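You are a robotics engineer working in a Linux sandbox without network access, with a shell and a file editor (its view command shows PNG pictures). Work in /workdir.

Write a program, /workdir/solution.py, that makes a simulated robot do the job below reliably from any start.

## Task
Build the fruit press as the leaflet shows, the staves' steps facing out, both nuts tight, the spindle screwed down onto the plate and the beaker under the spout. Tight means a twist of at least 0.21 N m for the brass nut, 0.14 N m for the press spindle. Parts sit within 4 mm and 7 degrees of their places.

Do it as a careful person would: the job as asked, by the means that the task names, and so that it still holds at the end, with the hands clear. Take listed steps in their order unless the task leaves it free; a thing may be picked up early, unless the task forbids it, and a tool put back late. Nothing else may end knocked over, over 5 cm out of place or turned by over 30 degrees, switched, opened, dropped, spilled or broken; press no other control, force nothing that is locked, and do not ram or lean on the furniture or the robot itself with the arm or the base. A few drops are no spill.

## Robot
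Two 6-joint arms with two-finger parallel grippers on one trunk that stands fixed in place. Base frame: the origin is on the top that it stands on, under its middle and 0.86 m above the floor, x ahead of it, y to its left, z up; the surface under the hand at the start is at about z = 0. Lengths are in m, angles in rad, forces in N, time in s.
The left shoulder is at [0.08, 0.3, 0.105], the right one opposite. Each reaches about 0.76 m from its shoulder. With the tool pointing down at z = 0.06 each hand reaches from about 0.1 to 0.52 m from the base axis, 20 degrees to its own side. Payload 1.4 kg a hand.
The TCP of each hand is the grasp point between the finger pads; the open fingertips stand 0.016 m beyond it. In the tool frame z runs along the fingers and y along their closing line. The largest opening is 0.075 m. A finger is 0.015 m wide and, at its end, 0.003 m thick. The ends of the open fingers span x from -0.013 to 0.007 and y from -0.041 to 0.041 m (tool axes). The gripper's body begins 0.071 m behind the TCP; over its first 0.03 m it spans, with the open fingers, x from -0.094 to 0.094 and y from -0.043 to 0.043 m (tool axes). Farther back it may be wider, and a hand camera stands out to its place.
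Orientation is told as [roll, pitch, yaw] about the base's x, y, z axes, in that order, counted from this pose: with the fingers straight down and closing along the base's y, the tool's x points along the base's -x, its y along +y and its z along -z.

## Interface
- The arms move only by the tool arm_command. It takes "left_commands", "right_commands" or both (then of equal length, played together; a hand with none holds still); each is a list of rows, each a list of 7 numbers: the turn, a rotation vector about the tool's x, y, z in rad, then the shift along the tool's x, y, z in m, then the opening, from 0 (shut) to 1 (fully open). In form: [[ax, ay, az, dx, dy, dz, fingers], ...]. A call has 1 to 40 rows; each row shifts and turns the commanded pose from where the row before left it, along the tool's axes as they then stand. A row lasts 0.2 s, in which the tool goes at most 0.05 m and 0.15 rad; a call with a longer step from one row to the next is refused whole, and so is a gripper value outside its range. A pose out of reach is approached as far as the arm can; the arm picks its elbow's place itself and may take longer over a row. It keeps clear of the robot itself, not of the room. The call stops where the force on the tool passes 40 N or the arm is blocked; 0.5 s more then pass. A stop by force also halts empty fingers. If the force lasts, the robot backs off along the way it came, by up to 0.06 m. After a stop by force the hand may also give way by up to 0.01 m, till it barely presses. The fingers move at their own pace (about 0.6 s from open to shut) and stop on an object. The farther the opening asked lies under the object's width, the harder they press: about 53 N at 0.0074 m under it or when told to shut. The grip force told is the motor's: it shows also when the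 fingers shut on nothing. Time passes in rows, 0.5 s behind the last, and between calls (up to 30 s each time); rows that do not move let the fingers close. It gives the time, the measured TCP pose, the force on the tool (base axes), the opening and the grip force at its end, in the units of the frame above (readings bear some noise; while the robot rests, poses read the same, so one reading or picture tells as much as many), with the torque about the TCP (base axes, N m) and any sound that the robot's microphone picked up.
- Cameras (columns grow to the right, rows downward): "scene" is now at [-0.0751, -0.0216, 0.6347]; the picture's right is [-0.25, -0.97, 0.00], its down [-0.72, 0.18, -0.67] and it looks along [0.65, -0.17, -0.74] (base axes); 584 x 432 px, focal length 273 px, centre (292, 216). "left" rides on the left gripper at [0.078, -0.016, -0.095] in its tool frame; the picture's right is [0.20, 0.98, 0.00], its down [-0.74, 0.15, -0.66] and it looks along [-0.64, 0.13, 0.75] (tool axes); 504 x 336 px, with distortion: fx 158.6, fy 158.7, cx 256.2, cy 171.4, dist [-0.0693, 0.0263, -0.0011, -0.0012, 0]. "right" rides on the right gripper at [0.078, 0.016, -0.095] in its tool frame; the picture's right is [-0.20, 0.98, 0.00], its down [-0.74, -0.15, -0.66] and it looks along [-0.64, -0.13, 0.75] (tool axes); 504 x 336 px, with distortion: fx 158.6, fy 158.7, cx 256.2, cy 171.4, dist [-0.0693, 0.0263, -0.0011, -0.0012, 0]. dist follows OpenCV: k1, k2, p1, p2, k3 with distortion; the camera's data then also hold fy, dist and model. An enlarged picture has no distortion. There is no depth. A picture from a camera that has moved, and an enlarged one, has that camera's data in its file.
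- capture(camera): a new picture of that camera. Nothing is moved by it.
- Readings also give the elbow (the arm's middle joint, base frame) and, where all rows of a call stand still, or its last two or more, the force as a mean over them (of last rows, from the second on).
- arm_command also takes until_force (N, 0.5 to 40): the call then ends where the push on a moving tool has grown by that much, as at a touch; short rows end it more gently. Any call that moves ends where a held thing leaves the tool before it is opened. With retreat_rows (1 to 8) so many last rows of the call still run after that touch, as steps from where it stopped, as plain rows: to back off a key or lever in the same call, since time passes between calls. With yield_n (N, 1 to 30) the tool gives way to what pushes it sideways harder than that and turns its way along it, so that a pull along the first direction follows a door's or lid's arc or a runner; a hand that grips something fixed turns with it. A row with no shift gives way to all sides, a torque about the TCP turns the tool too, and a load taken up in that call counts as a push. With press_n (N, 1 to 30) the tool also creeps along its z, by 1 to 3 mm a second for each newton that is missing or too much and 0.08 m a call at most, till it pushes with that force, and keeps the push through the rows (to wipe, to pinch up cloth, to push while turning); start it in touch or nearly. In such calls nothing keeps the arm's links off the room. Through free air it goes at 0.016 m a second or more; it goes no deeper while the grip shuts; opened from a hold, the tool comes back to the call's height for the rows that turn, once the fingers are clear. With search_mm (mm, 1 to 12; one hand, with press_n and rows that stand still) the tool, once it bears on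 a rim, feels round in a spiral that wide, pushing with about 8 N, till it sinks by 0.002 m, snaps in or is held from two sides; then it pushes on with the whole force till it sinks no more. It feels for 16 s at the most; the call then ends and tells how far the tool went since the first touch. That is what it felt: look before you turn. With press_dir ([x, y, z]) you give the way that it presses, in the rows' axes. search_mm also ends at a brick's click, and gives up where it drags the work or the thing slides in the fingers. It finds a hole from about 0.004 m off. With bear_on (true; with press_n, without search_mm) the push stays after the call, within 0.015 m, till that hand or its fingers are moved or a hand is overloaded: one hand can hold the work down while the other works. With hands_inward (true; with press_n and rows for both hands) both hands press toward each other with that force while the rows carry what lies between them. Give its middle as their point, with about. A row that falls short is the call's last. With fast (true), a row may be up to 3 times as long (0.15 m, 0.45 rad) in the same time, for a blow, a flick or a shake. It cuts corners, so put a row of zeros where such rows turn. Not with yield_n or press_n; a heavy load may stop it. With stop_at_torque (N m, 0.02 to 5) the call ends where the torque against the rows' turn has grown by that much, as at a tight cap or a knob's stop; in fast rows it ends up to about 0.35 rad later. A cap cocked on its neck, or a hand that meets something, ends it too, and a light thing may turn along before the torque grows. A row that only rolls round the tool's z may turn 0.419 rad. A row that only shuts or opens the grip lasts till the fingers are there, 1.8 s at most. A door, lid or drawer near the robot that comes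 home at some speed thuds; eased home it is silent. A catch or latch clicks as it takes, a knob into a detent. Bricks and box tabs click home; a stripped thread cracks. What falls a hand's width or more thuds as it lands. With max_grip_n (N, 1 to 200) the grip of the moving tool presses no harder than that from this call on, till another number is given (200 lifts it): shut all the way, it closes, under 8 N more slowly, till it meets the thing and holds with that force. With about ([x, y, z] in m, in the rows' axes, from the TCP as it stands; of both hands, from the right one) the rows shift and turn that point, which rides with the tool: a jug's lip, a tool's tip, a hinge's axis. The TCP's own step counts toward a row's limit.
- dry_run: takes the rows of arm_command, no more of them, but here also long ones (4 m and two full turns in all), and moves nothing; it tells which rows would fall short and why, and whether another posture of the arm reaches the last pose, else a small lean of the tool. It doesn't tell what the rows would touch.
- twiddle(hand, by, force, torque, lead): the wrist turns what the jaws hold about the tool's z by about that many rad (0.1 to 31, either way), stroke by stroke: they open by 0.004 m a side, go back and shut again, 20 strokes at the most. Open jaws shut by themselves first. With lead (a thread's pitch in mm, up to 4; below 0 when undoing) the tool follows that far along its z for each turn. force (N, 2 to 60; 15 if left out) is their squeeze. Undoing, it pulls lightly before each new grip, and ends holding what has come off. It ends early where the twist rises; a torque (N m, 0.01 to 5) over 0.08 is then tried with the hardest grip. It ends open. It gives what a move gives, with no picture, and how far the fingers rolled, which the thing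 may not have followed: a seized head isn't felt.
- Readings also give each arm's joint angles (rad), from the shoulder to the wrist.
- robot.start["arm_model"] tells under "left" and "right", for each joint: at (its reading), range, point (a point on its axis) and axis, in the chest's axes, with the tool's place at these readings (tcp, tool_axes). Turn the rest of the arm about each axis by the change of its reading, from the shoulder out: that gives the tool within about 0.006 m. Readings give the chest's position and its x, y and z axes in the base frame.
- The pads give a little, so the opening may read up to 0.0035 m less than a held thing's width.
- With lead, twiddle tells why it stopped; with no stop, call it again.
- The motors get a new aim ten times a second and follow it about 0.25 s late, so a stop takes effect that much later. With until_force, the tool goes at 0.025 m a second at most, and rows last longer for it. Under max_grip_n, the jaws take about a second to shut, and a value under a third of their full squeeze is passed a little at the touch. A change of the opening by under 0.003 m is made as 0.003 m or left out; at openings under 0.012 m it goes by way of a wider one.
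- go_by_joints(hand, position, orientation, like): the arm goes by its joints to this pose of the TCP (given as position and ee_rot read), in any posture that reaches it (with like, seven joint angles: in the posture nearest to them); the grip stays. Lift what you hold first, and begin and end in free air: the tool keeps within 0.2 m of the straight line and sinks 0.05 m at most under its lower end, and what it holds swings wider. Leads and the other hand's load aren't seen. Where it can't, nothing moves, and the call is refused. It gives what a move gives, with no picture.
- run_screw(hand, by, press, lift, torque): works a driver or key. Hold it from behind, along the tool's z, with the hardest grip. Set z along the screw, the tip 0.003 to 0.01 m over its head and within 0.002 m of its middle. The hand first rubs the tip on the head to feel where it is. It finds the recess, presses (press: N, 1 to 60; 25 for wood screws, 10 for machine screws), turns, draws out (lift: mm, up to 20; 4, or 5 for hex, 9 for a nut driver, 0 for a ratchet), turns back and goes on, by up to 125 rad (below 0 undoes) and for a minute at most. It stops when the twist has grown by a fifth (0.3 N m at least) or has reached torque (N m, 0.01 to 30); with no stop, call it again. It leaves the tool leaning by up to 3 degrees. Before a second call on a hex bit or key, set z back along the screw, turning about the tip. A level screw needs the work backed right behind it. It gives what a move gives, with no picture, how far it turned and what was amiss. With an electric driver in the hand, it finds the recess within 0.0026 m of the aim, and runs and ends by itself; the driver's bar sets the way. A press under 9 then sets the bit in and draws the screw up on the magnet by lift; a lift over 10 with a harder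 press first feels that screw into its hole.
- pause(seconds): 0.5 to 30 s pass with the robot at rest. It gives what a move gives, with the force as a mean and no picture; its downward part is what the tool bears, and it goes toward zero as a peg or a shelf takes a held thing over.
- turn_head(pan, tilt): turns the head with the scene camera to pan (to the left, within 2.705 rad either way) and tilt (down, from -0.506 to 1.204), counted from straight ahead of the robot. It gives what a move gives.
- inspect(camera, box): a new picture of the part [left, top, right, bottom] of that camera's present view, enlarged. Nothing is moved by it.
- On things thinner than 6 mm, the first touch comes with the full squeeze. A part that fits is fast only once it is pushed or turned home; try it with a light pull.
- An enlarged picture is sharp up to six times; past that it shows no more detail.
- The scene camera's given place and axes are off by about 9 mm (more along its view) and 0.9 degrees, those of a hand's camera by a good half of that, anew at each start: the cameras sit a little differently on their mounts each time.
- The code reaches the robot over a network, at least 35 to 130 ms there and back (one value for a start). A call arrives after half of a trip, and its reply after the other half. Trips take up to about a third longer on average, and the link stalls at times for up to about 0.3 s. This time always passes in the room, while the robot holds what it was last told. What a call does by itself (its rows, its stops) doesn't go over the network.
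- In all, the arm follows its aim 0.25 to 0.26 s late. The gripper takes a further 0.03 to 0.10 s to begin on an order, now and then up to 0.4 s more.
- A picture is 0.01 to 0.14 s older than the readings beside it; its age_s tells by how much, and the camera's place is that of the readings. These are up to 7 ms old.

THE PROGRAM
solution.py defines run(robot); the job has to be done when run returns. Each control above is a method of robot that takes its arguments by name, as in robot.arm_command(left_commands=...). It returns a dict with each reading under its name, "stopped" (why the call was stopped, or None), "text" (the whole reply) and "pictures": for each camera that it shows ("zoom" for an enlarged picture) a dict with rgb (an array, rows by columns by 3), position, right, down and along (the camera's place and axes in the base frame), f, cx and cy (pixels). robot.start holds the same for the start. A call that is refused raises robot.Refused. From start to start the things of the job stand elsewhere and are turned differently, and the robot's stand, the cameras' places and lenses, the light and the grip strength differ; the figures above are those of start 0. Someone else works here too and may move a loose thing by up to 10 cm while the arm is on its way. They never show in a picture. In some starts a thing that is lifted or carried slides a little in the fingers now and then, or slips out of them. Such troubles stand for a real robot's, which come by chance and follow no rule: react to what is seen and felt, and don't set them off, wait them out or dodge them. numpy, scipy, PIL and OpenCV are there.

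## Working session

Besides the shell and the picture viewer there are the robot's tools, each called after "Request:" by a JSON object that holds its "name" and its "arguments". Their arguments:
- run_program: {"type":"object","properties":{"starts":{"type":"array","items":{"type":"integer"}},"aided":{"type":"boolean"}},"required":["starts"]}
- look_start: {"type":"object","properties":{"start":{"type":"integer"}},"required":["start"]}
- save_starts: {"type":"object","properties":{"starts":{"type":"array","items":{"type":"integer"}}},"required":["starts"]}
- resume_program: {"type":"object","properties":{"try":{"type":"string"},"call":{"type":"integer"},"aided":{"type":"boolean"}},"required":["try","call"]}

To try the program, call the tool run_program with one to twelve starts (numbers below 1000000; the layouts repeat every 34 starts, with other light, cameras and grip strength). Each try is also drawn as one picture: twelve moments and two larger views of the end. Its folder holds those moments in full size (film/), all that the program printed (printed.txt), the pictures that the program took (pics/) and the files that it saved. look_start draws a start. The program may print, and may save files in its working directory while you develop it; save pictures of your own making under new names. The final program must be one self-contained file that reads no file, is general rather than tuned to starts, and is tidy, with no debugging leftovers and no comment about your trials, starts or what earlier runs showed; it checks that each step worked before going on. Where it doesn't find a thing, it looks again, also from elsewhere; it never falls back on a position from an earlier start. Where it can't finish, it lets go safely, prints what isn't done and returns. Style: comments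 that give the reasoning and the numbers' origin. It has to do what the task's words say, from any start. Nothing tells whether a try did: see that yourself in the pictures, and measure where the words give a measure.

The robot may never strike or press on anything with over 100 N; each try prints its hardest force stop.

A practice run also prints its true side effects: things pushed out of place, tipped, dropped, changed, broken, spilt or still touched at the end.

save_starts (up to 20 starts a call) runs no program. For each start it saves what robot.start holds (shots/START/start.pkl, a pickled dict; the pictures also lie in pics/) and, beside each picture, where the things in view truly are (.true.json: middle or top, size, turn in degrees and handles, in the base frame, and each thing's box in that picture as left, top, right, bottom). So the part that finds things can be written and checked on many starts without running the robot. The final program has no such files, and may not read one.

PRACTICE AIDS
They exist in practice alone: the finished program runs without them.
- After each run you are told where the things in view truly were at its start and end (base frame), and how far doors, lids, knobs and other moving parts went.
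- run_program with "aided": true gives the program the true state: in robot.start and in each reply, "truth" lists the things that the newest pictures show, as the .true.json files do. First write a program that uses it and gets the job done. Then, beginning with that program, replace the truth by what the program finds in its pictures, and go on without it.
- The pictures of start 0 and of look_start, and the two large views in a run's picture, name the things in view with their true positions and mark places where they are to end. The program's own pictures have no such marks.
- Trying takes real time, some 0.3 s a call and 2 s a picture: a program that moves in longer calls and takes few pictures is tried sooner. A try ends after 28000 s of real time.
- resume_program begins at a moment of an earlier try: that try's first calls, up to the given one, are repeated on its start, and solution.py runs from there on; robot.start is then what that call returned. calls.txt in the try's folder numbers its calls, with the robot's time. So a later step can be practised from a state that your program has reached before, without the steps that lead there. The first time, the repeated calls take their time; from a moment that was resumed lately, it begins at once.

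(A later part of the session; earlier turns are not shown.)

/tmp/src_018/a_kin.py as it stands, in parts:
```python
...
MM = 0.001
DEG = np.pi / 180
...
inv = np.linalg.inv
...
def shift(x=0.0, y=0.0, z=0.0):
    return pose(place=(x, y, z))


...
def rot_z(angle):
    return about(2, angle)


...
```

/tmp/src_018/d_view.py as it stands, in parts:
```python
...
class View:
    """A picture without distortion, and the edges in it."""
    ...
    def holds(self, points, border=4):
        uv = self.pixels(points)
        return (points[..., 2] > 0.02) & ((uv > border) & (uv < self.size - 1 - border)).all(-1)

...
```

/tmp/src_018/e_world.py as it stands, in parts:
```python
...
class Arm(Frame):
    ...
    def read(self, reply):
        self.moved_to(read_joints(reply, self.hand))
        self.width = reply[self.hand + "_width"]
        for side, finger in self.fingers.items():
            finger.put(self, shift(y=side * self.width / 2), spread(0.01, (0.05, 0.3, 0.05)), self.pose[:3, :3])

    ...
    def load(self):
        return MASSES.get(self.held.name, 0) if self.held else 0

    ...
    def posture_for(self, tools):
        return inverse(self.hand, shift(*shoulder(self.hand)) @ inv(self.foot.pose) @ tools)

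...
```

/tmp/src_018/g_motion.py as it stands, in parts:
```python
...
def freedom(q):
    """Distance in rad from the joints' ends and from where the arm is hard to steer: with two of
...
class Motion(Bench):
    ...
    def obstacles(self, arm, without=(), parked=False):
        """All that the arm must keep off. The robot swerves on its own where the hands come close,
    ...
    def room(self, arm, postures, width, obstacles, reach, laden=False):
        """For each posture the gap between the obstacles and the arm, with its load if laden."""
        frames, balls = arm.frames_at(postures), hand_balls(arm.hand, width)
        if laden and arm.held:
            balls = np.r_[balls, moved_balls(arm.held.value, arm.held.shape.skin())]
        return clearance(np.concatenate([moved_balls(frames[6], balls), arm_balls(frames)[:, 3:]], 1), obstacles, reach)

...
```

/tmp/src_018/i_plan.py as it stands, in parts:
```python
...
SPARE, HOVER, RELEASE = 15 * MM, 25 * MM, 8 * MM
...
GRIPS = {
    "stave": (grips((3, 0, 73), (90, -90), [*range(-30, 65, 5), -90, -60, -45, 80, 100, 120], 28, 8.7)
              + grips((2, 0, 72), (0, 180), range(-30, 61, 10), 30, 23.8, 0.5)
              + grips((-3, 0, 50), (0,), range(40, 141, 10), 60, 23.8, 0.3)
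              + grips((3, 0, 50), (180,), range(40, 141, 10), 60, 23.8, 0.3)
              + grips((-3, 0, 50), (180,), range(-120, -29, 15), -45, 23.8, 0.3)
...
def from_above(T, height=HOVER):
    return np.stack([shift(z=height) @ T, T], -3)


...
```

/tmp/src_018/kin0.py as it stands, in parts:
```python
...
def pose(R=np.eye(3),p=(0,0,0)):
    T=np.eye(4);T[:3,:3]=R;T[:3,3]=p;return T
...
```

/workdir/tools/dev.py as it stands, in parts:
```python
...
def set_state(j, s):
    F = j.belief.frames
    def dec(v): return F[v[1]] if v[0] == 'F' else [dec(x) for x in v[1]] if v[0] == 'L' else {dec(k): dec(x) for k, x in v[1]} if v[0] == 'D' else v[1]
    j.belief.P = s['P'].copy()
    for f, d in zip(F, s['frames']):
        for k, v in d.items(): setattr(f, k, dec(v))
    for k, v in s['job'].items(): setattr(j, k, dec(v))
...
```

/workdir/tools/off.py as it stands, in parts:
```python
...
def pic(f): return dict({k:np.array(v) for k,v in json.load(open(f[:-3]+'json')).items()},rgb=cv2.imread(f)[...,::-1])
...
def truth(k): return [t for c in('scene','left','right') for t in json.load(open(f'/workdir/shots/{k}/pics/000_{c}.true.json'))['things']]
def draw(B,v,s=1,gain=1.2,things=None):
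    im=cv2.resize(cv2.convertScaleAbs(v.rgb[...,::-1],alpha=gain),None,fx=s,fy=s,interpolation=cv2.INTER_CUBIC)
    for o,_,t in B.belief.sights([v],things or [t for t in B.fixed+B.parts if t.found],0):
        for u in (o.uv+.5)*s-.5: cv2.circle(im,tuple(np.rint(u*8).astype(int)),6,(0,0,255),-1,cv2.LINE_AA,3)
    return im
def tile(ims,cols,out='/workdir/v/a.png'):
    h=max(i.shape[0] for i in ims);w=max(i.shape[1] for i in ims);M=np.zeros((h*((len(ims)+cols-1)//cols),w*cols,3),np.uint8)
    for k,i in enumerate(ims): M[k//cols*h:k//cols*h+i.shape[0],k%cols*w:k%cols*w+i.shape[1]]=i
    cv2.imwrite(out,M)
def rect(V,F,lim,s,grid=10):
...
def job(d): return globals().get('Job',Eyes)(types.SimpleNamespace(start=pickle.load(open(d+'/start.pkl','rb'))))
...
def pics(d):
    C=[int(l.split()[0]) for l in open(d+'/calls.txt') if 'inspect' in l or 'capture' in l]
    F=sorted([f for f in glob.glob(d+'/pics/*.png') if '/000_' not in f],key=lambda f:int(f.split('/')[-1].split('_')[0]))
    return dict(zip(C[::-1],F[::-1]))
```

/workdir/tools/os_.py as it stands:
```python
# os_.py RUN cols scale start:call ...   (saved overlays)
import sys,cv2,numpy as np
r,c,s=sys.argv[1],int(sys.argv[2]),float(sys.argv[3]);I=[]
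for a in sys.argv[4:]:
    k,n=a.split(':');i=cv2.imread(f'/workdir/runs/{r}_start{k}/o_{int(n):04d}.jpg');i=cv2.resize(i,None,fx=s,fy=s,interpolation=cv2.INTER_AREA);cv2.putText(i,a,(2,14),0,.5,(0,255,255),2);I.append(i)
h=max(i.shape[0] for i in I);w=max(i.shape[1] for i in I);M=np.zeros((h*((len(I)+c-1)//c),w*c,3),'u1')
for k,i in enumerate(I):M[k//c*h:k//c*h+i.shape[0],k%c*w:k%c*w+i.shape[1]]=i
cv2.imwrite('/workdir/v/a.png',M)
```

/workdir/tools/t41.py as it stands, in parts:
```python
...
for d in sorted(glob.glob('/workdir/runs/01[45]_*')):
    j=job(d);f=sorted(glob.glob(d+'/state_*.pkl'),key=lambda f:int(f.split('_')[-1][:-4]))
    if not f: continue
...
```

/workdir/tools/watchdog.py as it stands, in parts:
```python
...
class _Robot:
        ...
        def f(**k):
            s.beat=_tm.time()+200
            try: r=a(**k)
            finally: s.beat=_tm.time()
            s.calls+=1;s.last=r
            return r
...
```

```bash
cd /workdir && cat src/g_motion.py; cat > /tmp/q1.py <<'E'
exec(open('/workdir/tools/off.py').read())
for d,n in (('runs/018_start15',1163),('runs/018_start12',1219)):
    j=job(d);set_state(j,pickle.load(open(d+'/trouble_%d.pkl'%n,'rb')))
    for t in j.parts+j.mats:
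        if t.found and t not in j.seats: print(t.name,t.pose[:3,3]*1e3,t.pose[:3,2]*10, t.parent)
    nut=[n for n in j.nuts if n not in j.seats][0]
    for b in (25,10):
        j.berth=b
        h=j.holds(nut);print(b,{a.hand:len(v) for a,v in h.items()})
    j.spindle.found=False
    for b in (25,10):
        j.berth=b
        h=j.holds(nut);print(b,{a.hand:len(v) for a,v in h.items()})
E
timeout 300 python /tmp/q1.py; rm -f v/a.png; python tools/os_.py 018 2 1 15:1163 12:1219
```

```text
# ---------------------------------------------------------------- moving

FULL_WIDTH = 0.075
# The robot halts a hand 10 to 25 mm from an arm's foot, as dry_run tells, by the side that it comes with.
BERTH = 25
# Leaning back, clear of the other arm and of the head's view, with the hand's camera facing the stand.
PARK = np.array([-0.1, -0.9, 2.0, 1.15, 1.2, 0.0])


def between(A, B, stride=0.048):
    """Poses on the straight way from A to B, as many as the limits on a row ask for."""
    d = gap(A, B)
    count = int(max(norm(d[:3]) / 0.148, norm(d[3:]) / stride)) + 1
    return list(nudged(A, d * np.arange(1, count + 1)[:, None] / count))


def freedom(q):
    """Distance in rad from the joints' ends and from where the arm is hard to steer: with two of
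    the wrist's axes in line, with the wrist over the arm's foot, or with the elbow nearly straight."""
    lift, fore, pitch = np.moveaxis(np.cumsum(q[..., 1:4], -1), -1, 0)
    out = UPPER_ARM * np.sin(lift) + FOREARM[0] * np.cos(fore) + FOREARM[2] * np.sin(fore) + WRIST * np.sin(pitch)
    steering = np.min([1.38 - abs(q[..., 4] - np.pi / 2), (out - 0.02) / 0.2, q[..., 2] - 0.5], axis=0)
    return np.minimum(joint_room(q), np.nan_to_num(steering))


class Motion(Bench):
    def __init__(self, robot):
        super().__init__(robot)
        self.reply, self.berth = robot.start, BERTH

    def ask(self, control, **arguments):
        try:
            return getattr(self.robot, control)(**arguments)
        except self.robot.Refused as refusal:
            raise Trouble("the robot refused a call: %s" % refusal)

    def take_in(self, reply):
        self.reply = reply
        for arm in self.arms.values():
            arm.read(reply)

    def other(self, arm):
        return next(a for a in self.arms.values() if a is not arm)

    @staticmethod
    def rows(arm, aims):
        """Rows that command these poses in turn, where a number sets the opening; and how they end."""
        rows, T, opening = [], arm.aim, arm.opening
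        for aim in aims:
            if np.ndim(aim) == 0:
                opening, aim = float(aim), T
            for goal in between(T, aim):
                step, T = inv(T) @ goal, goal
                rows.append(np.r_[turn_of(step[:3, :3]), step[:3, 3], min(opening / FULL_WIDTH, 1)].round(9).tolist())
        return rows, T, opening

    def send(self, arm, aims, **options):
        """Where a call is stopped or falls short, the robot goes on from the measured pose."""
        rows, aim, arm.opening = self.rows(arm, aims)
        while rows:
            self.take_in(self.ask("arm_command", **{arm.hand + "_commands": rows[:40]}, **options))
            stop, rows = self.reply["stopped"], rows[40:]
            if stop or "out of reach" in self.reply["text"]:
                arm.aim = aim = read_pose(self.reply, arm.hand)
                if stop or rows:
                    raise Stopped("the %s arm was stopped: %s" % (arm.hand, stop or "out of reach"))
        arm.aim = aim

    def anchor(self, arm):
        """Rows are relative, and the robot drops small shortfalls without a word: set the command outright."""
        aim = arm.aims_along(arm.posture[None])[0]
        angles = Rotation.from_matrix((aim @ FINGERS_DOWN)[:3, :3]).as_euler("xyz")
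        with contextlib.suppress(Trouble):
            self.take_in(self.ask("go_by_joints", hand=arm.hand, position=aim[:3, 3].tolist(), orientation=angles.tolist(),
                                  like=np.insert(arm.readings, 2, 0).tolist()))
            arm.aim = read_pose(self.reply, arm.hand) if self.reply["stopped"] else aim

    @staticmethod
    def guided(arm, tools):
        """Aims that take the tool through these poses, as far as the joints allow."""
        postures = arm.posture_for(np.array(tools))
        postures = postures[np.minimum.accumulate(joint_room(arm.readings_at(postures))) > 0.02]
        return arm.aims_along(postures) if len(postures) else []

    @staticmethod
    def paced(arm, corners):
        """Aims that go straight in joint space from corner to corner, easing in and out of each."""
        postures = []
        for a, b in zip(corners, corners[1:]):
            T = forward(arm.hand, np.linspace(a, b, 21))
            rows = [max(norm(d[:3]) / 0.135, norm(d[3:]) / 0.04, abs(b - a).max() / 20 / 0.18)
                    for d in map(gap, T, T[1:])]
            rows = np.r_[0, np.cumsum(rows)]
            pace = np.cumsum([0.4] + [1] * int(rows[-1] + 0.3) + [0.5, 0.15])
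            share = np.interp(pace / pace[-1] * rows[-1], rows, np.linspace(0, 1, 21))
            postures += list(a + share[:, None] * (b - a))
        return arm.aims_along(np.array(postures))

    def obstacles(self, arm, without=(), parked=False):
        """All that the arm must keep off. The robot swerves on its own where the hands come close,
        so the other hand is given a wide berth."""
        other = self.other(arm)
        frames = other.frames_at(PARK) if parked else other.frames
        balls = np.r_[arm_balls(frames), moved_balls(frames[6], np.array([[0, 0, -0.07, 0.1]]))] + [0, 0, 0, 0.02]
        return ([(thing.shape, thing.pose) for thing in self.fixed + self.parts
                 if thing.found and thing is not arm.held and thing not in without]
                + self.scenery(self.berth) + [(ball_shape(balls), np.eye(4))])

    def room(self, arm, postures, width, obstacles, reach, laden=False):
        """For each posture the gap between the obstacles and the arm, with its load if laden."""
        frames, balls = arm.frames_at(postures), hand_balls(arm.hand, width)
        if laden and arm.held:
            balls = np.r_[balls, moved_balls(arm.held.value, arm.held.shape.skin())]
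        return clearance(np.concatenate([moved_balls(frames[6], balls), arm_balls(frames)[:, 3:]], 1), obstacles, reach)

    def route(self, arm, goal, margin):
        """Corners of a way in joint space that keeps the margin, except close to its two ends.
        The longer the search for one lasts, the less of the margin it asks for."""
        obstacles, rng, strictness = self.obstacles(arm), self.belief.rng, 1.0
        ends = np.array([arm.posture, goal])
        at_ends = self.room(arm, ends, arm.opening, obstacles, margin, True) - 1.5 * MM
        if at_ends[1] < -6 * MM:
            raise Trouble("something is in the %s arm's way" % arm.hand)

        def length(a, b):
            return norm((b - a) * [0.45, 0.4, 0.35, 0.25, 0.2, 0.1], axis=-1)

        def free(a, b):
            way = np.linspace(a, b, int(length(a, b) / 0.012) + 3)
            needed = np.minimum((at_ends + 0.15 * strictness * length(ends, way[:, None])).min(1), strictness * margin)
            if arm.held is self.sieve and (arm.frames_at(way)[6] @ arm.held.value)[:, 2, 2].min() < np.cos(35 * DEG):
                return False
            return all((self.room(arm, way[k::3], arm.opening, obstacles, margin, True) >= needed[k::3]).all()
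                       for k in (1, 2, 0))

        if free(*ends):
            return list(ends)
        trees = [[[ends[0]]], [[ends[1]]]]
        for k in range(900):
            strictness = np.interp(k, (200, 700), (1, 0.3))
            branch = trees[k % 2][rng.integers(len(trees[k % 2]))]
            corner = branch[-1] + rng.uniform(0, 0.7) ** 2 * (ends[1 - k % 2] - branch[-1])
            corner += rng.uniform(0, 0.35) * np.array([0, -0.6, -0.4, 0.1, 0, 0]) + rng.normal(size=6) * min(0.01 * k, 0.3)
            if k % 6 > 3:
                tool = arm.frames_at(branch[-1])[6] @ shift(z=-rng.uniform(0, 0.03))
                corner = arm.posture_for(shift(z=rng.uniform(0, 0.06)) @ nudged(tool, rng.normal(size=6) * spread(4, 4)))
            if freedom(corner) > 0.05 and free(branch[-1], corner):
                trees[k % 2].append(branch + [corner])
                rest = min(trees[1 - k % 2], key=lambda other: length(other[-1], corner))
                if free(corner, rest[-1]):
                    way = (branch + [corner] + rest[::-1])[::-1 if k % 2 else 1]
                    for i in range(len(way) - 2, 0, -1):
                        if free(way[i - 1], way[i + 1]):
                            del way[i]
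                    return way
        raise Trouble("the %s arm finds no clear way" % arm.hand)

    def rise(self, arm):
        """Go straight up until hand and load are clear and nothing is left between empty fingers.
        Where the wrist does not allow that, tip the hand or back away as well."""
        obstacles, best = self.obstacles(arm), (-1.0, None)
        pitch = joint_axes(arm.hand, arm.frames)[3]
        for tip, back in ((0, 0), (-3, 0), (0, 1), (-3, 1), (3, 0)):
            way = np.arange(0, 0.11, 0.01)[:, None] * np.r_[tip * pitch, UP - back * arm.pose[:3, 2]]
            tools = nudged(arm.pose, way)
            postures = arm.posture_for(tools)
            free = joint_room(arm.readings_at(postures))
            postures = postures[np.minimum.accumulate(free) >= min(0.01, free[0])]
            rooms = np.array([self.room(arm, postures, share * arm.width, obstacles, 7 * MM, True)
                              for share in ((1,) if arm.held else (1, 0.5, 0))])
            if tip or back:
                rooms = rooms[:, np.minimum.accumulate(rooms[0]) >= min(rooms[0, 0], MM)]
            room = rooms.min(0)
            if room.max() > best[0]:
                best = room.max(), tools[room.argmax()] if room.argmax() else None
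            if best[0] > 4 * MM:
                break
        if best[1] is not None:
            self.lift(arm, best[1])

    def lift(self, arm, tool):
        """Slide up to a pose. Friction swallows up to 2 cm of a command that last went down."""
        self.slide(arm, shift(z=max(-arm.lead()[5], 0)) @ tool, stride=0.012)
        if self.miss(arm, tool)[5] > 12 * MM:
            self.slide(arm, tool, gain=0.4)

    def travel(self, arm, posture, margin=0.018):
        if np.isnan(posture).any():
            raise Trouble("the %s arm is too short" % arm.hand)
        self.rise(arm)
        if abs(posture - arm.posture).max() < 0.02:
            return
        if joint_room(inverse(arm.hand, arm.aims_along(arm.posture[None])[0])) > 0.02:
            self.anchor(arm)
        corners = self.route(arm, posture, margin)
        aims = self.paced(arm, corners)
        arm.moved_to(arm.readings_at(corners[-2]))
        self.send(arm, aims)
        if norm(self.miss(arm, arm.frames_at(posture)[6])[3:]) > 0.035:
            raise Trouble("the %s arm did not get there" % arm.hand)

    def park(self, arm):
        if abs(arm.posture - PARK).max() > 0.1:
            self.travel(arm, PARK, 0.025)

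    @staticmethod
    def miss(arm, tool, point=np.eye(4)):
        """The nudge, at a point given as a pose in the tool's axes, that takes the tool to that pose."""
        return gap(arm.pose @ point, tool @ point)

    def aimed(self, arm, tool, point=np.eye(4), gain=1.0):
        """The command that takes the tool there. It keeps the lead by which the present command
        overcomes the joints' friction, but no more than that can need, lest a push build up."""
        posture = arm.posture_for(nudged(arm.pose @ point, gain * self.miss(arm, tool, point)) @ inv(point))
        if np.isnan(posture).any():
            raise Trouble("the %s arm is too short" % arm.hand)
        readings = arm.readings_at(posture)
        # A joint that turns back first has to cross its backlash.
        readings -= arm.slack_after(3 * (readings - arm.readings)) - arm.slack
        step = gap(forward(arm.hand, arm.readings) @ point, forward(arm.hand, readings) @ point)
        return nudged(arm.eased(20 * MM) @ point, step) @ inv(point)

    def slide(self, arm, tool, point=np.eye(4), stride=0.015, gain=1.0):
        """Go straight to a nearby pose of the tool."""
        self.send(arm, between(arm.aim, self.aimed(arm, tool, point, gain), stride))

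    def settle(self, arm, tool, point, tolerance):
        """Correct until the point is within tolerance of its goal, sideways. The joints stick and
        then jump, so each round makes up only a part of the miss."""
        for _ in range(7):
            miss = self.miss(arm, tool, point)
            if norm(miss[3:5]) < tolerance and abs(miss[5]) < 1.5 * MM and norm(miss[:3]) < 1.3 * DEG:
                return
            self.slide(arm, tool, point, gain=np.array([0.5, 0.5, 0.5, 0.8, 0.8, 0.6]))

    def sink(self, arm, step, point, stride, swing=0.0):
        """Command a step down, then circle up to swing wide; gives by how much the point stayed behind.
        The joints give way with about 0.35 N a mm, which keeps the push light."""
        goal = step @ arm.pose
        aim = self.aimed(arm, goal, point)
        circling = [shift(*polar(swing * k / 18, 60 * k)) @ aim for k in (*range(7, 19), 0)]
        self.send(arm, between(arm.aim, aim, stride) + (circling if swing else []))
        behind = -self.miss(arm, goal, point)[5]
        if behind > 4 * MM:
            self.send(arm, [shift(z=(arm.pose - goal)[2, 3] - MM) @ aim])
        return behind


beaker [111.8 129.4   0.1] [-0.1  0.  10. ] None
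spindle [ 315.5 -373.7   12.9] [-0.3  9.7  2.4] None
nut [ 204.9 -336.4    0.7] [ 0.8 -0.1 10. ] None
mat [355.5 287.5   0. ] [-0.  0. 10.] None
mat [ 422.2 -248.1    0. ] [-0.  0. 10.] <__main__.Thing object at 0x7f1ac7d215b0>
25 {'left': 0, 'right': 0}
10 {'left': 0, 'right': 0}
25 {'left': 0, 'right': 0}
10 {'left': 0, 'right': 0}
beaker [174.3 293.3  -0.1] [-0.1  0.  10. ] None
spindle [ 175.8 -251.8   12.4] [0.4 9.7 2.5] None
nut [ 131.3 -179.7   13.2] [-9.6  2.8 -0.2] None
mat [456.7 390.2   0. ] [-0.  0. 10.] None
mat [ 375.1 -144.4    0. ] [-0.  0. 10.] <__main__.Thing object at 0x7f1ac7cf1e90>
25 {'left': 0, 'right': 0}
10 {'left': 0, 'right': 3}
25 {'left': 0, 'right': 1}
10 {'left': 0, 'right': 7}[ WARN:0@0.007] global loadsave.cpp:275 findDecoder imread_('/workdir/runs/018_start12/o_1219.jpg'): can't open/read file: check file path/integrity
Traceback (most recent call last):
  File "/workdir/tools/os_.py", line 5, in <module>
    k,n=a.split(':');i=cv2.imread(f'/workdir/runs/{r}_start{k}/o_{int(n):04d}.jpg');i=cv2.resize(i,None,fx=s,fy=s,interpolation=cv2.INTER_AREA);cv2.putText(i,a,(2,14),0,.5,(0,255,255),2);I.append(i)
                                                                                      ~~~~~~~~~~^^^^^^^^^^^^^^^^^^^^^^^^^^^^^^^^^^^^^^^^^^^^^^^
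cv2.error: OpenCV(4.12.0) /io/opencv/modules/imgproc/src/resize.cpp:4208: error: (-215:Assertion failed) !ssize.empty() in function 'resize'
```

```bash
cd /workdir && ls runs/018_start15/o_11*; rm -f v/a.png; python tools/os_.py 018 2 1 15:1163 15:1123; sed -n 1,400p src/c_models.py | grep -v "^$" | sed -n 1,30p; grep -n "def mat_shape" -A32 src/c_models.py;  grep -n "def surroundings_shape" -A110 src/c_models.py
```

```text
runs/018_start15/o_1112.jpg
runs/018_start15/o_1123.jpg
runs/018_start15/o_1133.jpg
runs/018_start15/o_1143.jpg
runs/018_start15/o_1153.jpg
runs/018_start15/o_1163.jpg
runs/018_start15/o_1173.jpg
runs/018_start15/o_1177.jpg
runs/018_start15/o_1180.jpg
runs/018_start15/o_1185.jpg
runs/018_start15/o_1190.jpg
runs/018_start15/o_1195.jpg
# ---------------------------------------------------------------- what the things look like
# All sizes are in mm and were measured by fitting these outlines to close pictures of the parts.
# A part's origin is the middle of its foot; the stand's is under the middle of its ring.
MAT_TOP, BOARD_TOP, RING_TOP, SLOT_FLOOR = 12.0, 18.0, 91.3, 75.2
SLOT_RADIUS, POST_Y, POST_TOP, STUD_TOP, BEAKER_X = 51.0, 93.1, 191.4, 219.0, -105.0
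STAVE_HEIGHT, STEP_HEIGHT, MASH_HEIGHT, PLATE_HEIGHT = 80.0, 62.3, 62.7, 34.0
BEAM_HEIGHT, BUSH_HEIGHT, NUT_HEIGHT, HOLDER = 17.8, 24.0, 14.0, (-58.5, -85.0, 47.0)
NUT_PITCH, SPINDLE_PITCH, PLATE_TOP = 1.25, 4.0, RING_TOP + MASH_HEIGHT + PLATE_HEIGHT
def bowed(x, half_width=12.0, bow=1.2):
    """The four facets of a stave's outer face."""
    return [(x + bow * t * t, half_width * t) for t in (-1, -0.5, 0, 0.5, 1)]
def slot_pose(k):
    """Slot 0 is the one over the spout."""
    return rot_z(k * 36 * DEG) @ shift(-SLOT_RADIUS * MM, 0, SLOT_FLOOR * MM)
def stand_shape():
    s = Shape()
    s.tube(63.1, 71.2, RING_TOP, seen=False)
    s.tube(76.9, 71.2, 86.2, bore=72.1, seen=False)
    for radius, z in ((63.1, RING_TOP), (76.9, 86.2), (72.1, 86.2), (76.9, 71.2)):
        s.circle(radius, z)
    for k in range(10):
        mouth = [(x - SLOT_RADIUS, y, 0) for x, y in [(7.4, 12.1), (7.4, -12.1)] + bowed(-7.4, 12.1)]
        s.loop(list(apply(rot_z(k * 36 * DEG), mouth)[:, :2]), RING_TOP)
    s.tube(39, BOARD_TOP, 71.2, seen=False)
    s.tube(53, BOARD_TOP, BOARD_TOP + 5, seen=False)
    s.box(-95.3, -74, -8.9, 8.9, 68, 70, seen=False)
    s.box(-77.6, -70.3, -36.1, 36.1, BOARD_TOP, 24.1, seen=False)
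    for k in (1, -1):
        at = (0, k * POST_Y)
        s.tube(6.9, 24, POST_TOP, at=at, seen=False)
53:def mat_shape(side):
54-    s = Shape(5)
55-    s.slab(-223.3, 66.4, -134.5, 134.5, 0, MAT_TOP, 2)
56-    if side == "left":
57-        for x in (-47.6, -24.5, 19.4, 42.5):
58-            s.box(x, x + 5.4, -118, 118, MAT_TOP, 24, seen=False)
59-            s.loop([(x, -118), (x + 5.4, -118), (x + 5.4, 118), (x, 118)], 24)
60-        for y in (7, 66):
61-            s.box(-202, -91, y, y + 7, MAT_TOP, 20, seen=False)
62-    else:
63-        x, y, top = HOLDER
64-        s.spacing = 2.5
65-        s.box(x - 16.8, x + 16.8, y - 16.8, y + 16.8, MAT_TOP, top)
66-        s.solids.pop()
67-        for a in range(45, 360, 90):
68-            s.prism([np.add((x, y), polar(r, a + b)) for r in (10, 23.7) for b in (0, 90)], MAT_TOP, top, seen=False)
69-        s.circle(6.9, top, (x, y))
70-        for y in (-54, 46):
71-            s.box(12, 54, y, y + 8, MAT_TOP, 22, seen=False)
72-    return s
73-
74-
75-def stave_shape():
76-    """Its flat inner face looks along +x, its step along -x."""
77-    s = Shape()
78-    inner, outer, step, top = [(7.4, 11.9), (7.4, -11.9)], bowed(-7.4, 11.9), bowed(-1.3, 11.9), bowed(1.8, 11.9)
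79-    s.prism(inner + outer, 0, STEP_HEIGHT, seen=False)
80-    s.hull([(*c, z) for c in inner + step for z in (10, 75.4)] + [(*c, STAVE_HEIGHT) for c in inner + top])
81-    s.loop(inner + top, STAVE_HEIGHT)
82-    s.path([step[0]] + outer + [step[-1]], STEP_HEIGHT)
83-    for k in (0, -1):
84-        s.line((*inner[k], 8), (*inner[k], STAVE_HEIGHT))
85-        s.line((*outer[k], 8), (*outer[k], STEP_HEIGHT))
167:def surroundings_shape():
168-    """Room that is left to the leaflet and the other things on the bench, in the left mat's axes."""
169-    s = Shape()
170-    s.hull([(x, y, z) for x, z in ((76, 0), (232, 262), (250, 0)) for y in (-630, -192)])
171-    s.box(95, 700, -1200, 700, 0, 40, seen=False)
172-    s.box(170, 700, -200, 700, 0, 700, seen=False)
173-    s.box(240, 700, -1200, -200, 0, 700, seen=False)
174-    s.box(-230, 700, 155, 700, 0, 125, seen=False)
175-    s.box(-600, 700, 270, 700, 0, 60, seen=False)
176-    s.box(-230, 700, -1200, -712, 0, 110, seen=False)
177-    return s
178-
179-
180-@functools.lru_cache()
181-def trunk_shape(berth):
182-    """The head's pole and the arms' feet, in the base frame; the feet are larger by the berth."""
183-    s = Shape()
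184-    s.tube(45, 0, 130, seen=False)
185-    s.hull([(x + dx, y, z) for x, z in ((0, 0), (-80, 640)) for dx in (-25, 25) for y in (-25, 25)])
186-    s.box(-130, -30, -90, 90, 580, 690, seen=False)
187-    for k in (1, -1):
188-        s.box(35 - berth, 85 + berth, k * (199 - berth), k * (401 + berth), 0, 34 + berth, seen=False)
189-        s.tube(50 + berth, 0, 90, at=(60, k * 300), seen=False)
190-        s.tube(50 + berth / 2, 0, 128 + berth, at=(60, k * 300), seen=False)
191-    return s
192-
193-
194-# A finger's sections in the tool's axes: z, x of its flared and of its straight edge,
195-# and y of its inner and outer face beyond half the opening.
196-FINGER = np.array([(16, -6.5, 5.5, 0, 2.8), (0, -19.5, 5.5, 0, 5.5), (-10, -28, 5.5, 0.3, 7.3), (-35, -55, 6, 1.5, 17.6),
197-                   (-45, -75, 6.5, 2, 21.5), (-52, -95, 7, 2.5, 24), (-71, -95, 8, 3, 24)])
198-# The place between the pads where things are held, 6 mm from the fingertips.
199-PINCH = shift(z=10 * MM)
200-
201-
202-def finger_shape(side):
203-    s = Shape(1.0)
204-    for a, b in zip(FINGER, FINGER[1:]):
205-        s.hull([(x, side * y, z) for z, x0, x1, y0, y1 in (a, b) for x in (x0, x1) for y in (y0, y1)])
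206-    for a, b in (((5.6, 3.1, 15), (5.5, 6.95, -8)), ((5.5, 8.85, -13), (5.5, 15.65, -30)),
207-                 ((5.6, 0.5, 16.35), (5.6, 1.8, 16.35)), ((-8.2, 0, 14), (-23.3, 0, -5))):
208-        s.line(np.multiply(a, (1, side, 1)), np.multiply(b, (1, side, 1)))
209-    return s
210-
211-
212-def palm_shape(mount):
213-    """What the hand hides, with a few mm to spare: its body, its camera and the camera's bracket."""
214-    s = Shape()
215-    s.box(-95, 9, -52, 52, -88, -62, seen=False)
216-    s.hull(apply(mount, np.array(list(itertools.product((-14, 14), (-14, 14), (-27, -1)))) * MM) / MM)
217-    s.hull([(x, share * mount[1, 3] / MM + y, z + depth) for x, share, z in ((-20, 0, -125), (85, 1.1, -110))
218-            for y in (-7, 7) for depth in (-7, 7)])
219-    return s
220-
221-
222-def finger_balls():
223-    """Balls (x, y, z, radius) that cover the finger on the +y side; roomier away from its tip."""
224-    balls = []
225-    for z in (16, 13, 10, 7, 4, 0, -4, -8, -13, -18, -24, -30, -37, -45, -53, -62, -70):
226-        x0, x1, y0, y1 = (np.interp(-z, -FINGER[:, 0], column) for column in FINGER.T[1:])
227-        xs = np.linspace(x0, x1, int((x1 - x0) / np.interp(-z, (-16, 70), (3, 12))) + 2)
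228-        room = np.interp(-z, (-10, 60), (0, 4))
229-        balls += [(x, y1, z, room) for x in xs] + [(x, y0, z, room) for x in (*xs[:-1:2], x1)]
230-    return np.array(balls) * MM
231-
232-
233-FINGER_BALLS = finger_balls()
234-BODY_BALLS = MM * np.array([(x, y, -79, 13) for x in range(-87, 4, 15) for y in (-33, -16, 0, 16, 33)]
235-                           + [(-81, 0, -100, 20)] + [(-44, 0, z, 36) for z in (-110, -135, -160, -185)]
236-                           + [(x, 0, -120, 12) for x in range(0, 70, 14)])
237-# Link, place and radius of the balls that cover the rest of the arm.
238-ARM_BALLS = ([(1, (0, 0, z), 0.05 if z < 0.1 else 0.06) for z in (0, 0.06, 0.13, 0.2, 0.264)]
239-             + [(2, (-0.06, 0, z), 0.045) for z in (0.03, 0.08, 0.13, 0.18)]
240-             + [(3, (0, 0, 0), 0.055), (3, (-0.04, 0, 0.035), 0.045), (3, (-0.035, 0, WRIST), 0.042),
241-                (3, (-0.075, 0, WRIST), 0.043)])
242-
243-
244-def hand_balls(hand, width):
245-    finger = FINGER_BALLS + [0, width / 2, 0, 0]
246-    camera = MM * np.array([[86, -17 * SIDE[hand], -104, 23], [70, -10 * SIDE[hand], -117, 16]])
247-    return np.r_[finger, finger * [1, -1, 1, 1], BODY_BALLS, camera]
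248-
249-
250-def arm_balls(frames):
251-    return np.stack([np.concatenate([frames[link][..., :3, :] @ (*place, 1),
252-                                     np.full(frames[0].shape[:-2] + (1,), radius)], -1)
253-                     for link, place, radius in ARM_BALLS], -2)
254-
255-
256-def moved_balls(T, balls):
257-    """The balls for each of the poses T."""
258-    centres = balls[:, :3] @ np.swapaxes(T[..., :3, :3], -1, -2) + T[..., None, :3, 3]
259-    return np.concatenate([centres, np.broadcast_to(balls[:, 3:], centres.shape[:-1] + (1,))], -1)
260-
261-
262-def clearance(balls, obstacles, reach, bench=0.0):
263-    """For each set of balls, the least gap to the bench and to obstacles, a list of (shape, pose)."""
264-    flat = balls.reshape(-1, 4)
265-    gaps = np.minimum(flat[:, 2] - flat[:, 3] - bench, reach)
266-    low, high = (flat[:, :3] - flat[:, 3:] - reach).T.copy(), (flat[:, :3] + flat[:, 3:] + reach).T.copy()
267-    for shape, T in obstacles:
268-        corners = apply(T, shape.corners())
269-        a, b = corners.min(0), corners.max(0)
270-        near = np.flatnonzero((low[2] < b[2]) & (low[0] < b[0]) & (high[0] > a[0]) & (low[1] < b[1]) & (high[1] > a[1]))
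271-        if len(near):
272-            gaps[near] = np.minimum(gaps[near], shape.distance(apply(inv(T), flat[near, :3]), flat[near, 3], reach))
273-    return gaps.reshape(balls.shape[:-1]).min(-1)
274-
275-
```

View /workdir/v/a.png

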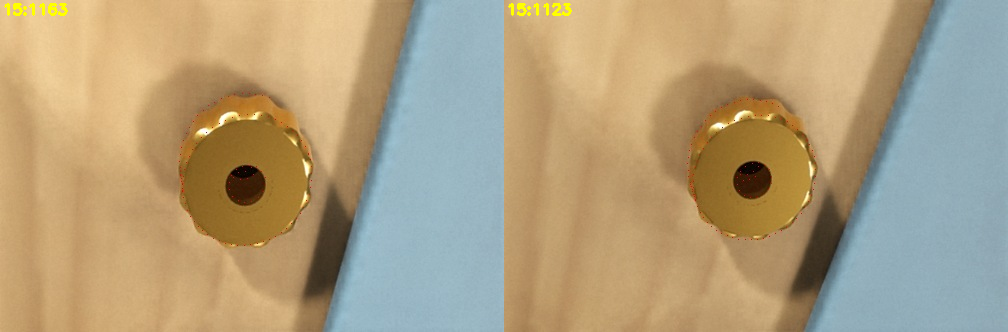

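```bash
cd /workdir && cat > /tmp/q1.py <<'E'
exec(open('/workdir/tools/off.py').read())
d,n='runs/018_start15',1163
j=job(d);set_state(j,pickle.load(open(d+'/trouble_%d.pkl'%n,'rb')))
nut=[n for n in j.nuts if n not in j.seats][0]
print((inv(j.mats[1].pose)@nut.pose)[:3,3]*1e3, (inv(j.mats[0].pose)@j.mats[1].pose)[:3,3]*1e3)
arm=j.arms['right'];table=GRIPS['nut']
places=from_above(nut.pose)[None]
tools = np.moveaxis(places[:, :, None, None] @ nut.alike[:, None] @ np.array([g.tool for g in table]), 1, 3)[0]
P=arm.posture_for(tools);ok=freedom(P).min(-1)>0.04
print(ok.sum(),ok.shape)
j.berth=10
obs=j.obstacles(arm,[nut],True)
res=[]
for a,g in zip(*np.nonzero(ok)):
    r=[j.room(arm,P[a,g],table[g].width+SPARE,[o],4*MM).min()*1e3 for o in obs]
    b=j.room(arm,P[a,g],table[g].width+SPARE,[],4*MM).min()*1e3
    res.append((min(r),b,int(np.argmin(r)),a,g,tools[a,g,1,:3,2]*10,tools[a,g,1,:3,0]*10,freedom(P[a,g]).min().round(2)))
for r in sorted(res,key=lambda r:-r[0])[:14]: print(*[np.round(x,2) for x in r])
print(len(obs))
C=sorted(pics(d));V=[View(pic(pics(d)[c]),j.head) for c in C if 1150<c<1163]
print([c for c in C if 1150<c<1163])
tile([draw(j,v) for v in V if v.size[0]>550],2)
E
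rm -f v/a.png; timeout 300 python /tmp/q1.py
```

```text
[-226.8  -59.6    0.7] [  -0.  -539.8    0. ]
639 (24, 59)
-4.24 4.0 2 23 44 [-2.   0.  -9.8] [-9.8 -0.7  2. ] 0.4
-4.52 4.0 2 0 13 [-1.7 -0.  -9.9] [-9.7 -2.   1.6] 0.42
-4.65 4.0 2 23 45 [-1.2  0.1 -9.9] [-9.9 -0.7  1.1] 0.44
-4.87 4.0 18 23 43 [-2.9 -0.  -9.6] [-9.6 -0.7  2.9] 0.35
-4.93 4.0 2 17 14 [ -0.8   0.1 -10. ] [ 0.6 10.   0.1] 0.42
-4.94 4.0 2 5 14 [ -0.8   0.1 -10. ] [ -0.6 -10.   -0.1] 0.39
-4.97 4.0 2 4 14 [ -0.8   0.1 -10. ] [-3.2 -9.5  0.1] 0.41
-4.99 4.0 2 16 14 [ -0.8   0.1 -10. ] [ 3.2  9.5 -0.1] 0.4
-5.01 4.0 2 0 44 [-1.9 -0.3 -9.8] [-9.3 -3.2  1.9] 0.4
-5.01 4.0 2 5 45 [ -0.8  -0.2 -10. ] [  0.7 -10.    0.2] 0.39
-5.01 4.0 2 15 45 [ -0.7   0.4 -10. ] [4.4 9.  0.1] 0.4
-5.06 4.0 2 16 45 [ -0.7   0.5 -10. ] [1.9 9.8 0.3] 0.41
-5.09 4.0 2 4 45 [ -0.9  -0.2 -10. ] [-1.9 -9.8  0.4] 0.41
-5.1 4.0 2 0 14 [ -0.8   0.1 -10. ] [-9.8 -2.   0.8] 0.46
23
[1153, 1154, 1159, 1160]
```

```bash
cd /workdir; ls -la v/a.png; cat > /tmp/q2.py <<'E'
exec(open('/workdir/tools/off.py').read())
ims=[]
for k in (15,37,12,17,19,36,20,21,7,8):
    d='runs/018_start%d'%k
    j=job(d);f=sorted(glob.glob(d+'/state_*.pkl'),key=lambda f:int(f.split('_')[-1][:-4]))[0]
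    set_state(j,pickle.load(open(f,'rb')))
    C=sorted(pics(d));V=[View(pic(pics(d)[c]),j.head) for c in C if 4<c<22]
    V=[v for v in V if v.size[0]>550 and v.f>400]
    im=rect(V,j.mats[1].pose@shift(z=0.012),(-260,100,-170,170),0.8,50)
    cv2.rectangle(im,(int((260-223.3)*.8),int((170-134.5)*.8)),(int((260+66.4)*.8),int((170+134.5)*.8)),(0,0,255))
    cv2.putText(im,str(k),(100,30),0,.7,(0,0,255),2);ims.append(im)
tile(ims,5)
E
rm -f v/a.png; timeout 300 python /tmp/q2.py
```

```text
-rw-r--r-- 1 agent agent 860420 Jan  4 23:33 v/a.png
```

View /workdir/v/a.png

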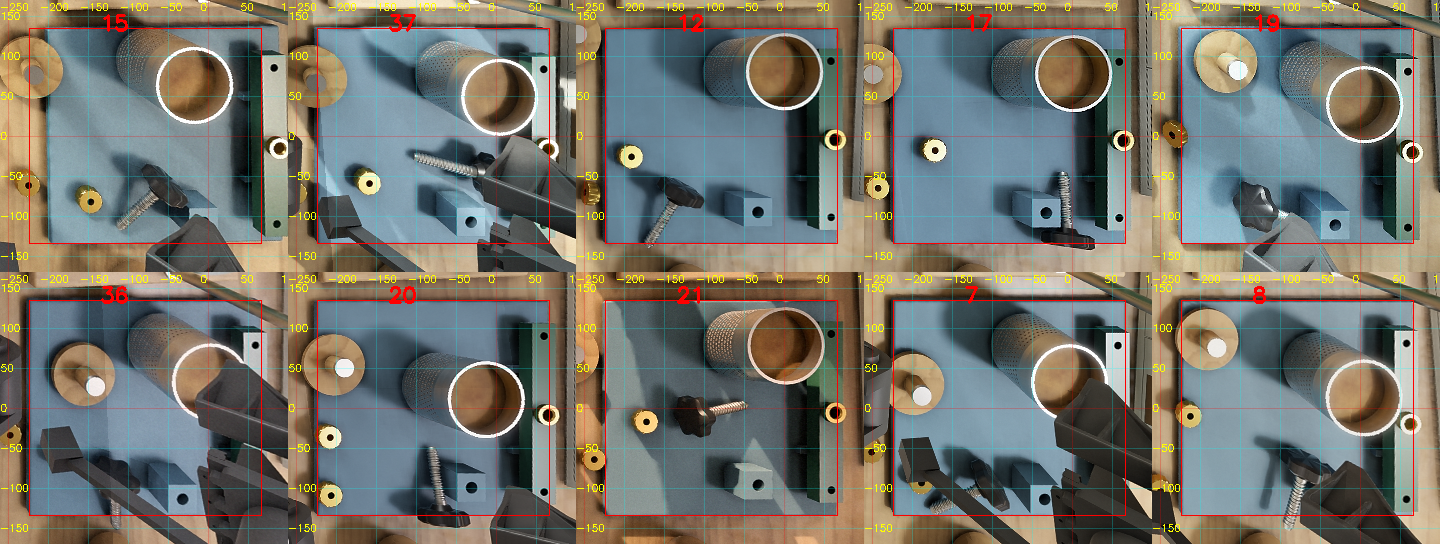

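```bash
cd /workdir && ls shots | tr '\n' ' '; cat > /tmp/q3.py <<'E'
exec(open('/workdir/tools/off.py').read())
import os
for k in sorted(map(int,os.listdir('shots'))):
    T=truth(k);g=lambda n:[t for t in T if t['name']==n]
    if not(g('steel hoop') and g('press beam') and g('press stand')): print(k,'-');continue
    P=lambda t:shift(*t['middle'])@rot_z((t['turn']+90)*DEG) if 'turn' in t else print(t)
    try:
        h,b,s=[P(g(n)[0]) for n in('steel hoop','press beam','press stand')]
        L=h@shift(0.1465,-0.04);R=b@shift(-0.0335);S=s@shift(0.0425)
        f=lambda M:np.r_[M[:2,3]*1e3,np.degrees(np.arctan2(M[1,0],M[0,0]))]
        print(k,f(inv(L)@R),f(inv(S)@L),f(inv(S)@R),R[:2,3]*1e3)
    except Exception as e: print(e);break
E
timeout 100 python /tmp/q3.py
```

```text
0 1 10 11 12 13 14 15 2 3 4 5 6 7 8 {'name': 'steel hoop', 'centre': [0.244, 0.181, 0.027], 'size': [0.15, 0.114, 0.014], 'yaw': -85.0, 'tilt': 0, 'foot_top_z': [0.02, 0.034], 'box': [136, 296, 207, 349]}
{'name': 'press beam', 'centre': [0.478, -0.384, 0.034], 'size': [0.216, 0.028, 0.024], 'yaw': -85.0, 'tilt': 0, 'foot_top_z': [0.022, 0.046], 'box': [327, 190, 393, 217]}
{'name': 'press stand', 'centre': [0.353, -0.12, 0.11], 'size': [0.224, 0.255, 0.219], 'yaw': -84.0, 'tilt': 0, 'foot_top_z': [0.0, 0.219], 'box': [239, 180, 348, 314]}
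matmul: Input operand 0 does not have enough dimensions (has 0, gufunc core with signature (n?,k),(k,m?)->(n?,m?) requires 1)
```

```bash
cd /workdir && sed -i "s/P=lambda t:.*/P=lambda t:shift(*t['centre'])@rot_z((t['yaw']+90)*DEG)/" /tmp/q3.py && timeout 100 python /tmp/q3.py; grep -n "def fit" -B2 -A75 src/e_world.py
```

```text
0 [   3.9 -543.2    0. ] [ 26.3 268.2  -1. ] [  20.7 -275.    -1. ] [ 444.6 -386.9]
1 [   5.  -542.7   -0. ] [ 71.8 273.    1. ] [  86.3 -269.6    1. ] [ 387.  -169.2]
2 [  -4.5 -545.2   -0. ] [ 66.5 272.9  -2. ] [  43.  -271.8   -2. ] [ 382.5 -404.8]
3 [   2.5 -543.3   -0. ] [ 35.5 272.2  -0. ] [  38.1 -271.1   -0. ] [ 395.6 -337.1]
4 [   4.  -543.8    0. ] [ 30.5 279.2   1. ] [  44.  -264.4    1. ] [ 468.1 -229.4]
5 [  -1.6 -544.5    0. ] [ 37.8 272.3   0. ] [  36.2 -272.3    0. ] [ 488.8 -373.7]
6 [  -4.7 -545.4   -0. ] [ 38.8 272.4  -0. ] [  34.1 -273.    -0. ] [ 382.  -166.2]
7 [  -3. -545.    0.] [ 24. 267.   0.] [  21. -278.    0.] [ 374.5 -385. ]
8 [   0.8 -544.     0. ] [ 35.9 272.1   0. ] [  36.7 -271.9    0. ] [ 421.6 -288.9]
10 [  -0.1 -550.4    0. ] [ 67.1 270.5  -1. ] [  57.3 -279.8   -1. ] [ 454.9 -249.2]
11 [  -2.1 -543.9    0. ] [ 38.1 272.2   0. ] [  36.  -271.8    0. ] [ 353.4 -123.5]
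12 [   7.9 -539.3    1. ] [ 38.5 267.5  -1. ] [  36.9 -271.9   -0. ] [ 377.8 -143.3]
13 [  -1.3 -544.8    0. ] [ 37.4 272.4   0. ] [  36.1 -272.4    0. ] [ 483.1 -300.4]
14 [   4.9 -542.3    0. ] [ 33.9 271.3   0. ] [  38.8 -271.     0. ] [ 452.6 -264.9]
15 [  21.1 -538.4    1. ] [ 24.5 266.4  -1. ] [  36.2 -272.3    0. ] [ 443.8 -248.7]
93-        return steps @ best[:5].mean(0) if best[:5].std(0).max() < 0.5 else steps @ best[0]
94-
95:    def fit(self, views, things, faith=1.0):
96-        """Lay the things' outlines onto the views' edges. Gives, for each thing that shows, the
97-        share of its outline that has an edge under it and the length of that outline.
98-        With a faith under 1 the result is only a first guess, and most of the doubt stays."""
99-        sights = self.sights(views, things)
100-        if not sights:
101-            return {}
102-        doubt = np.average([self.doubt(o, A) for o, A, _ in sights], weights=[o.weight.sum() for o, _, _ in sights])
103-        total = np.zeros(len(self.P))
104-        if doubt > 0.8 * MM:
105-            total = self.hunt(self.sights(views, things, 0))
106-            self.move(total)
107-        for _ in range(4):
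108-            sights = self.sights(views, things) if total.any() else sights
109-            step, after, support = self.refine(sights, total, faith)
110-            self.move(step)
111-            total += step
112-            if all(abs(o.jacobian(o.pose) @ (A @ step)).mean() < o.blur() for o, A, _ in sights):
113-                break
114-        self.P = (after + after.T) / 2
115-        return {thing: (found / length, length) for thing, (found, length) in support.items()}
116-
117-    def weakest(self, views, thing):
118-        """The least of the supports by which the edges fix the thing along its three axes. A long part
119-        fits any pair of parallel lines, but only where it truly lies do its ends have edges too."""
120-        found, length = np.full(3, 0.5), np.ones(3)
121-        for outline, _, _ in self.sights(views, [thing]):
122-            outline.measure(int(8 * outline.blur() + 1))
123-            shares = outline.weight[:, None] * (unit(outline.jacobian(outline.pose)[:, 3:]) @ outline.pose[:3, :3]) ** 2
124-            found += outline.misses(outline.pose, outline.blur())[1] @ shares
125-            length += shares.sum(0)
126-        return (found / length).min()
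127-
128-    def refine(self, sights, so_far, faith):
129-        """Robust least squares, ever stricter about which edges count."""
130-        used = np.flatnonzero(sum(abs(A).sum(0) for _, A, _ in sights))
131-        cross, step = self.P[:, used], np.zeros(len(self.P))
132-        for outline, _, _ in sights:
133-            outline.measure(int(8 * outline.blur() + 1))
134-        for scale in (3.5, 3.0, 2.4, 1.8, 1.4, 1.1, 1.0):
135-            H, pull, support = np.zeros((len(used),) * 2), np.zeros(len(used)), {}
136-            for outline, A, thing in sights:
137-                T = nudged(outline.pose, A @ step)
138-                miss, trust = outline.misses(T, scale * outline.blur())
139-                w = trust * outline.weight
140-                support[thing] = support.get(thing, 0) + np.array([w.sum(), outline.weight.sum()])
141-                # Neighbouring points share their errors, so a whole outline counts as a few dozen.
142-                w = w / (1 + w.sum() / 30) / (0.5 * scale * outline.blur() * thing.roughness) ** 2
143-                J = outline.jacobian(T)
144-                H += A[:, used].T @ (J.T @ (J * w[:, None])) @ A[:, used]
145-                pull += A[:, used].T @ (J.T @ (w * miss))
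146-            pull += H @ (so_far + step)[used]
147-            step = cross @ np.linalg.solve(np.eye(len(H)) + H @ cross[used], pull) - so_far
148-        return step, self.P - cross @ np.linalg.solve(np.eye(len(H)) / faith + H @ cross[used], H @ cross.T), support
149-
150-
151-class Frame:
152-    """An uncertain pose in the axes of a parent, which is another frame or, if None, the base."""
153-
154-    def __init__(self, belief, parent, local, sigma):
155-        self.belief, self.parent, self.value = belief, parent, local
156-        belief.add(self, sigma)
157-
158-    @property
159-    def pose(self):
160-        return self.parent.pose @ self.value if self.parent else self.value
161-
162-    def move(self, step):
163-        self.value = nudged(self.value, step)
164-
165-    def solids(self):
166-        return []
167-
168-    def jacobian(self):
169-        if not self.parent:
170-            J, axes = np.zeros((6, len(self.belief.P))), np.eye(3)
```

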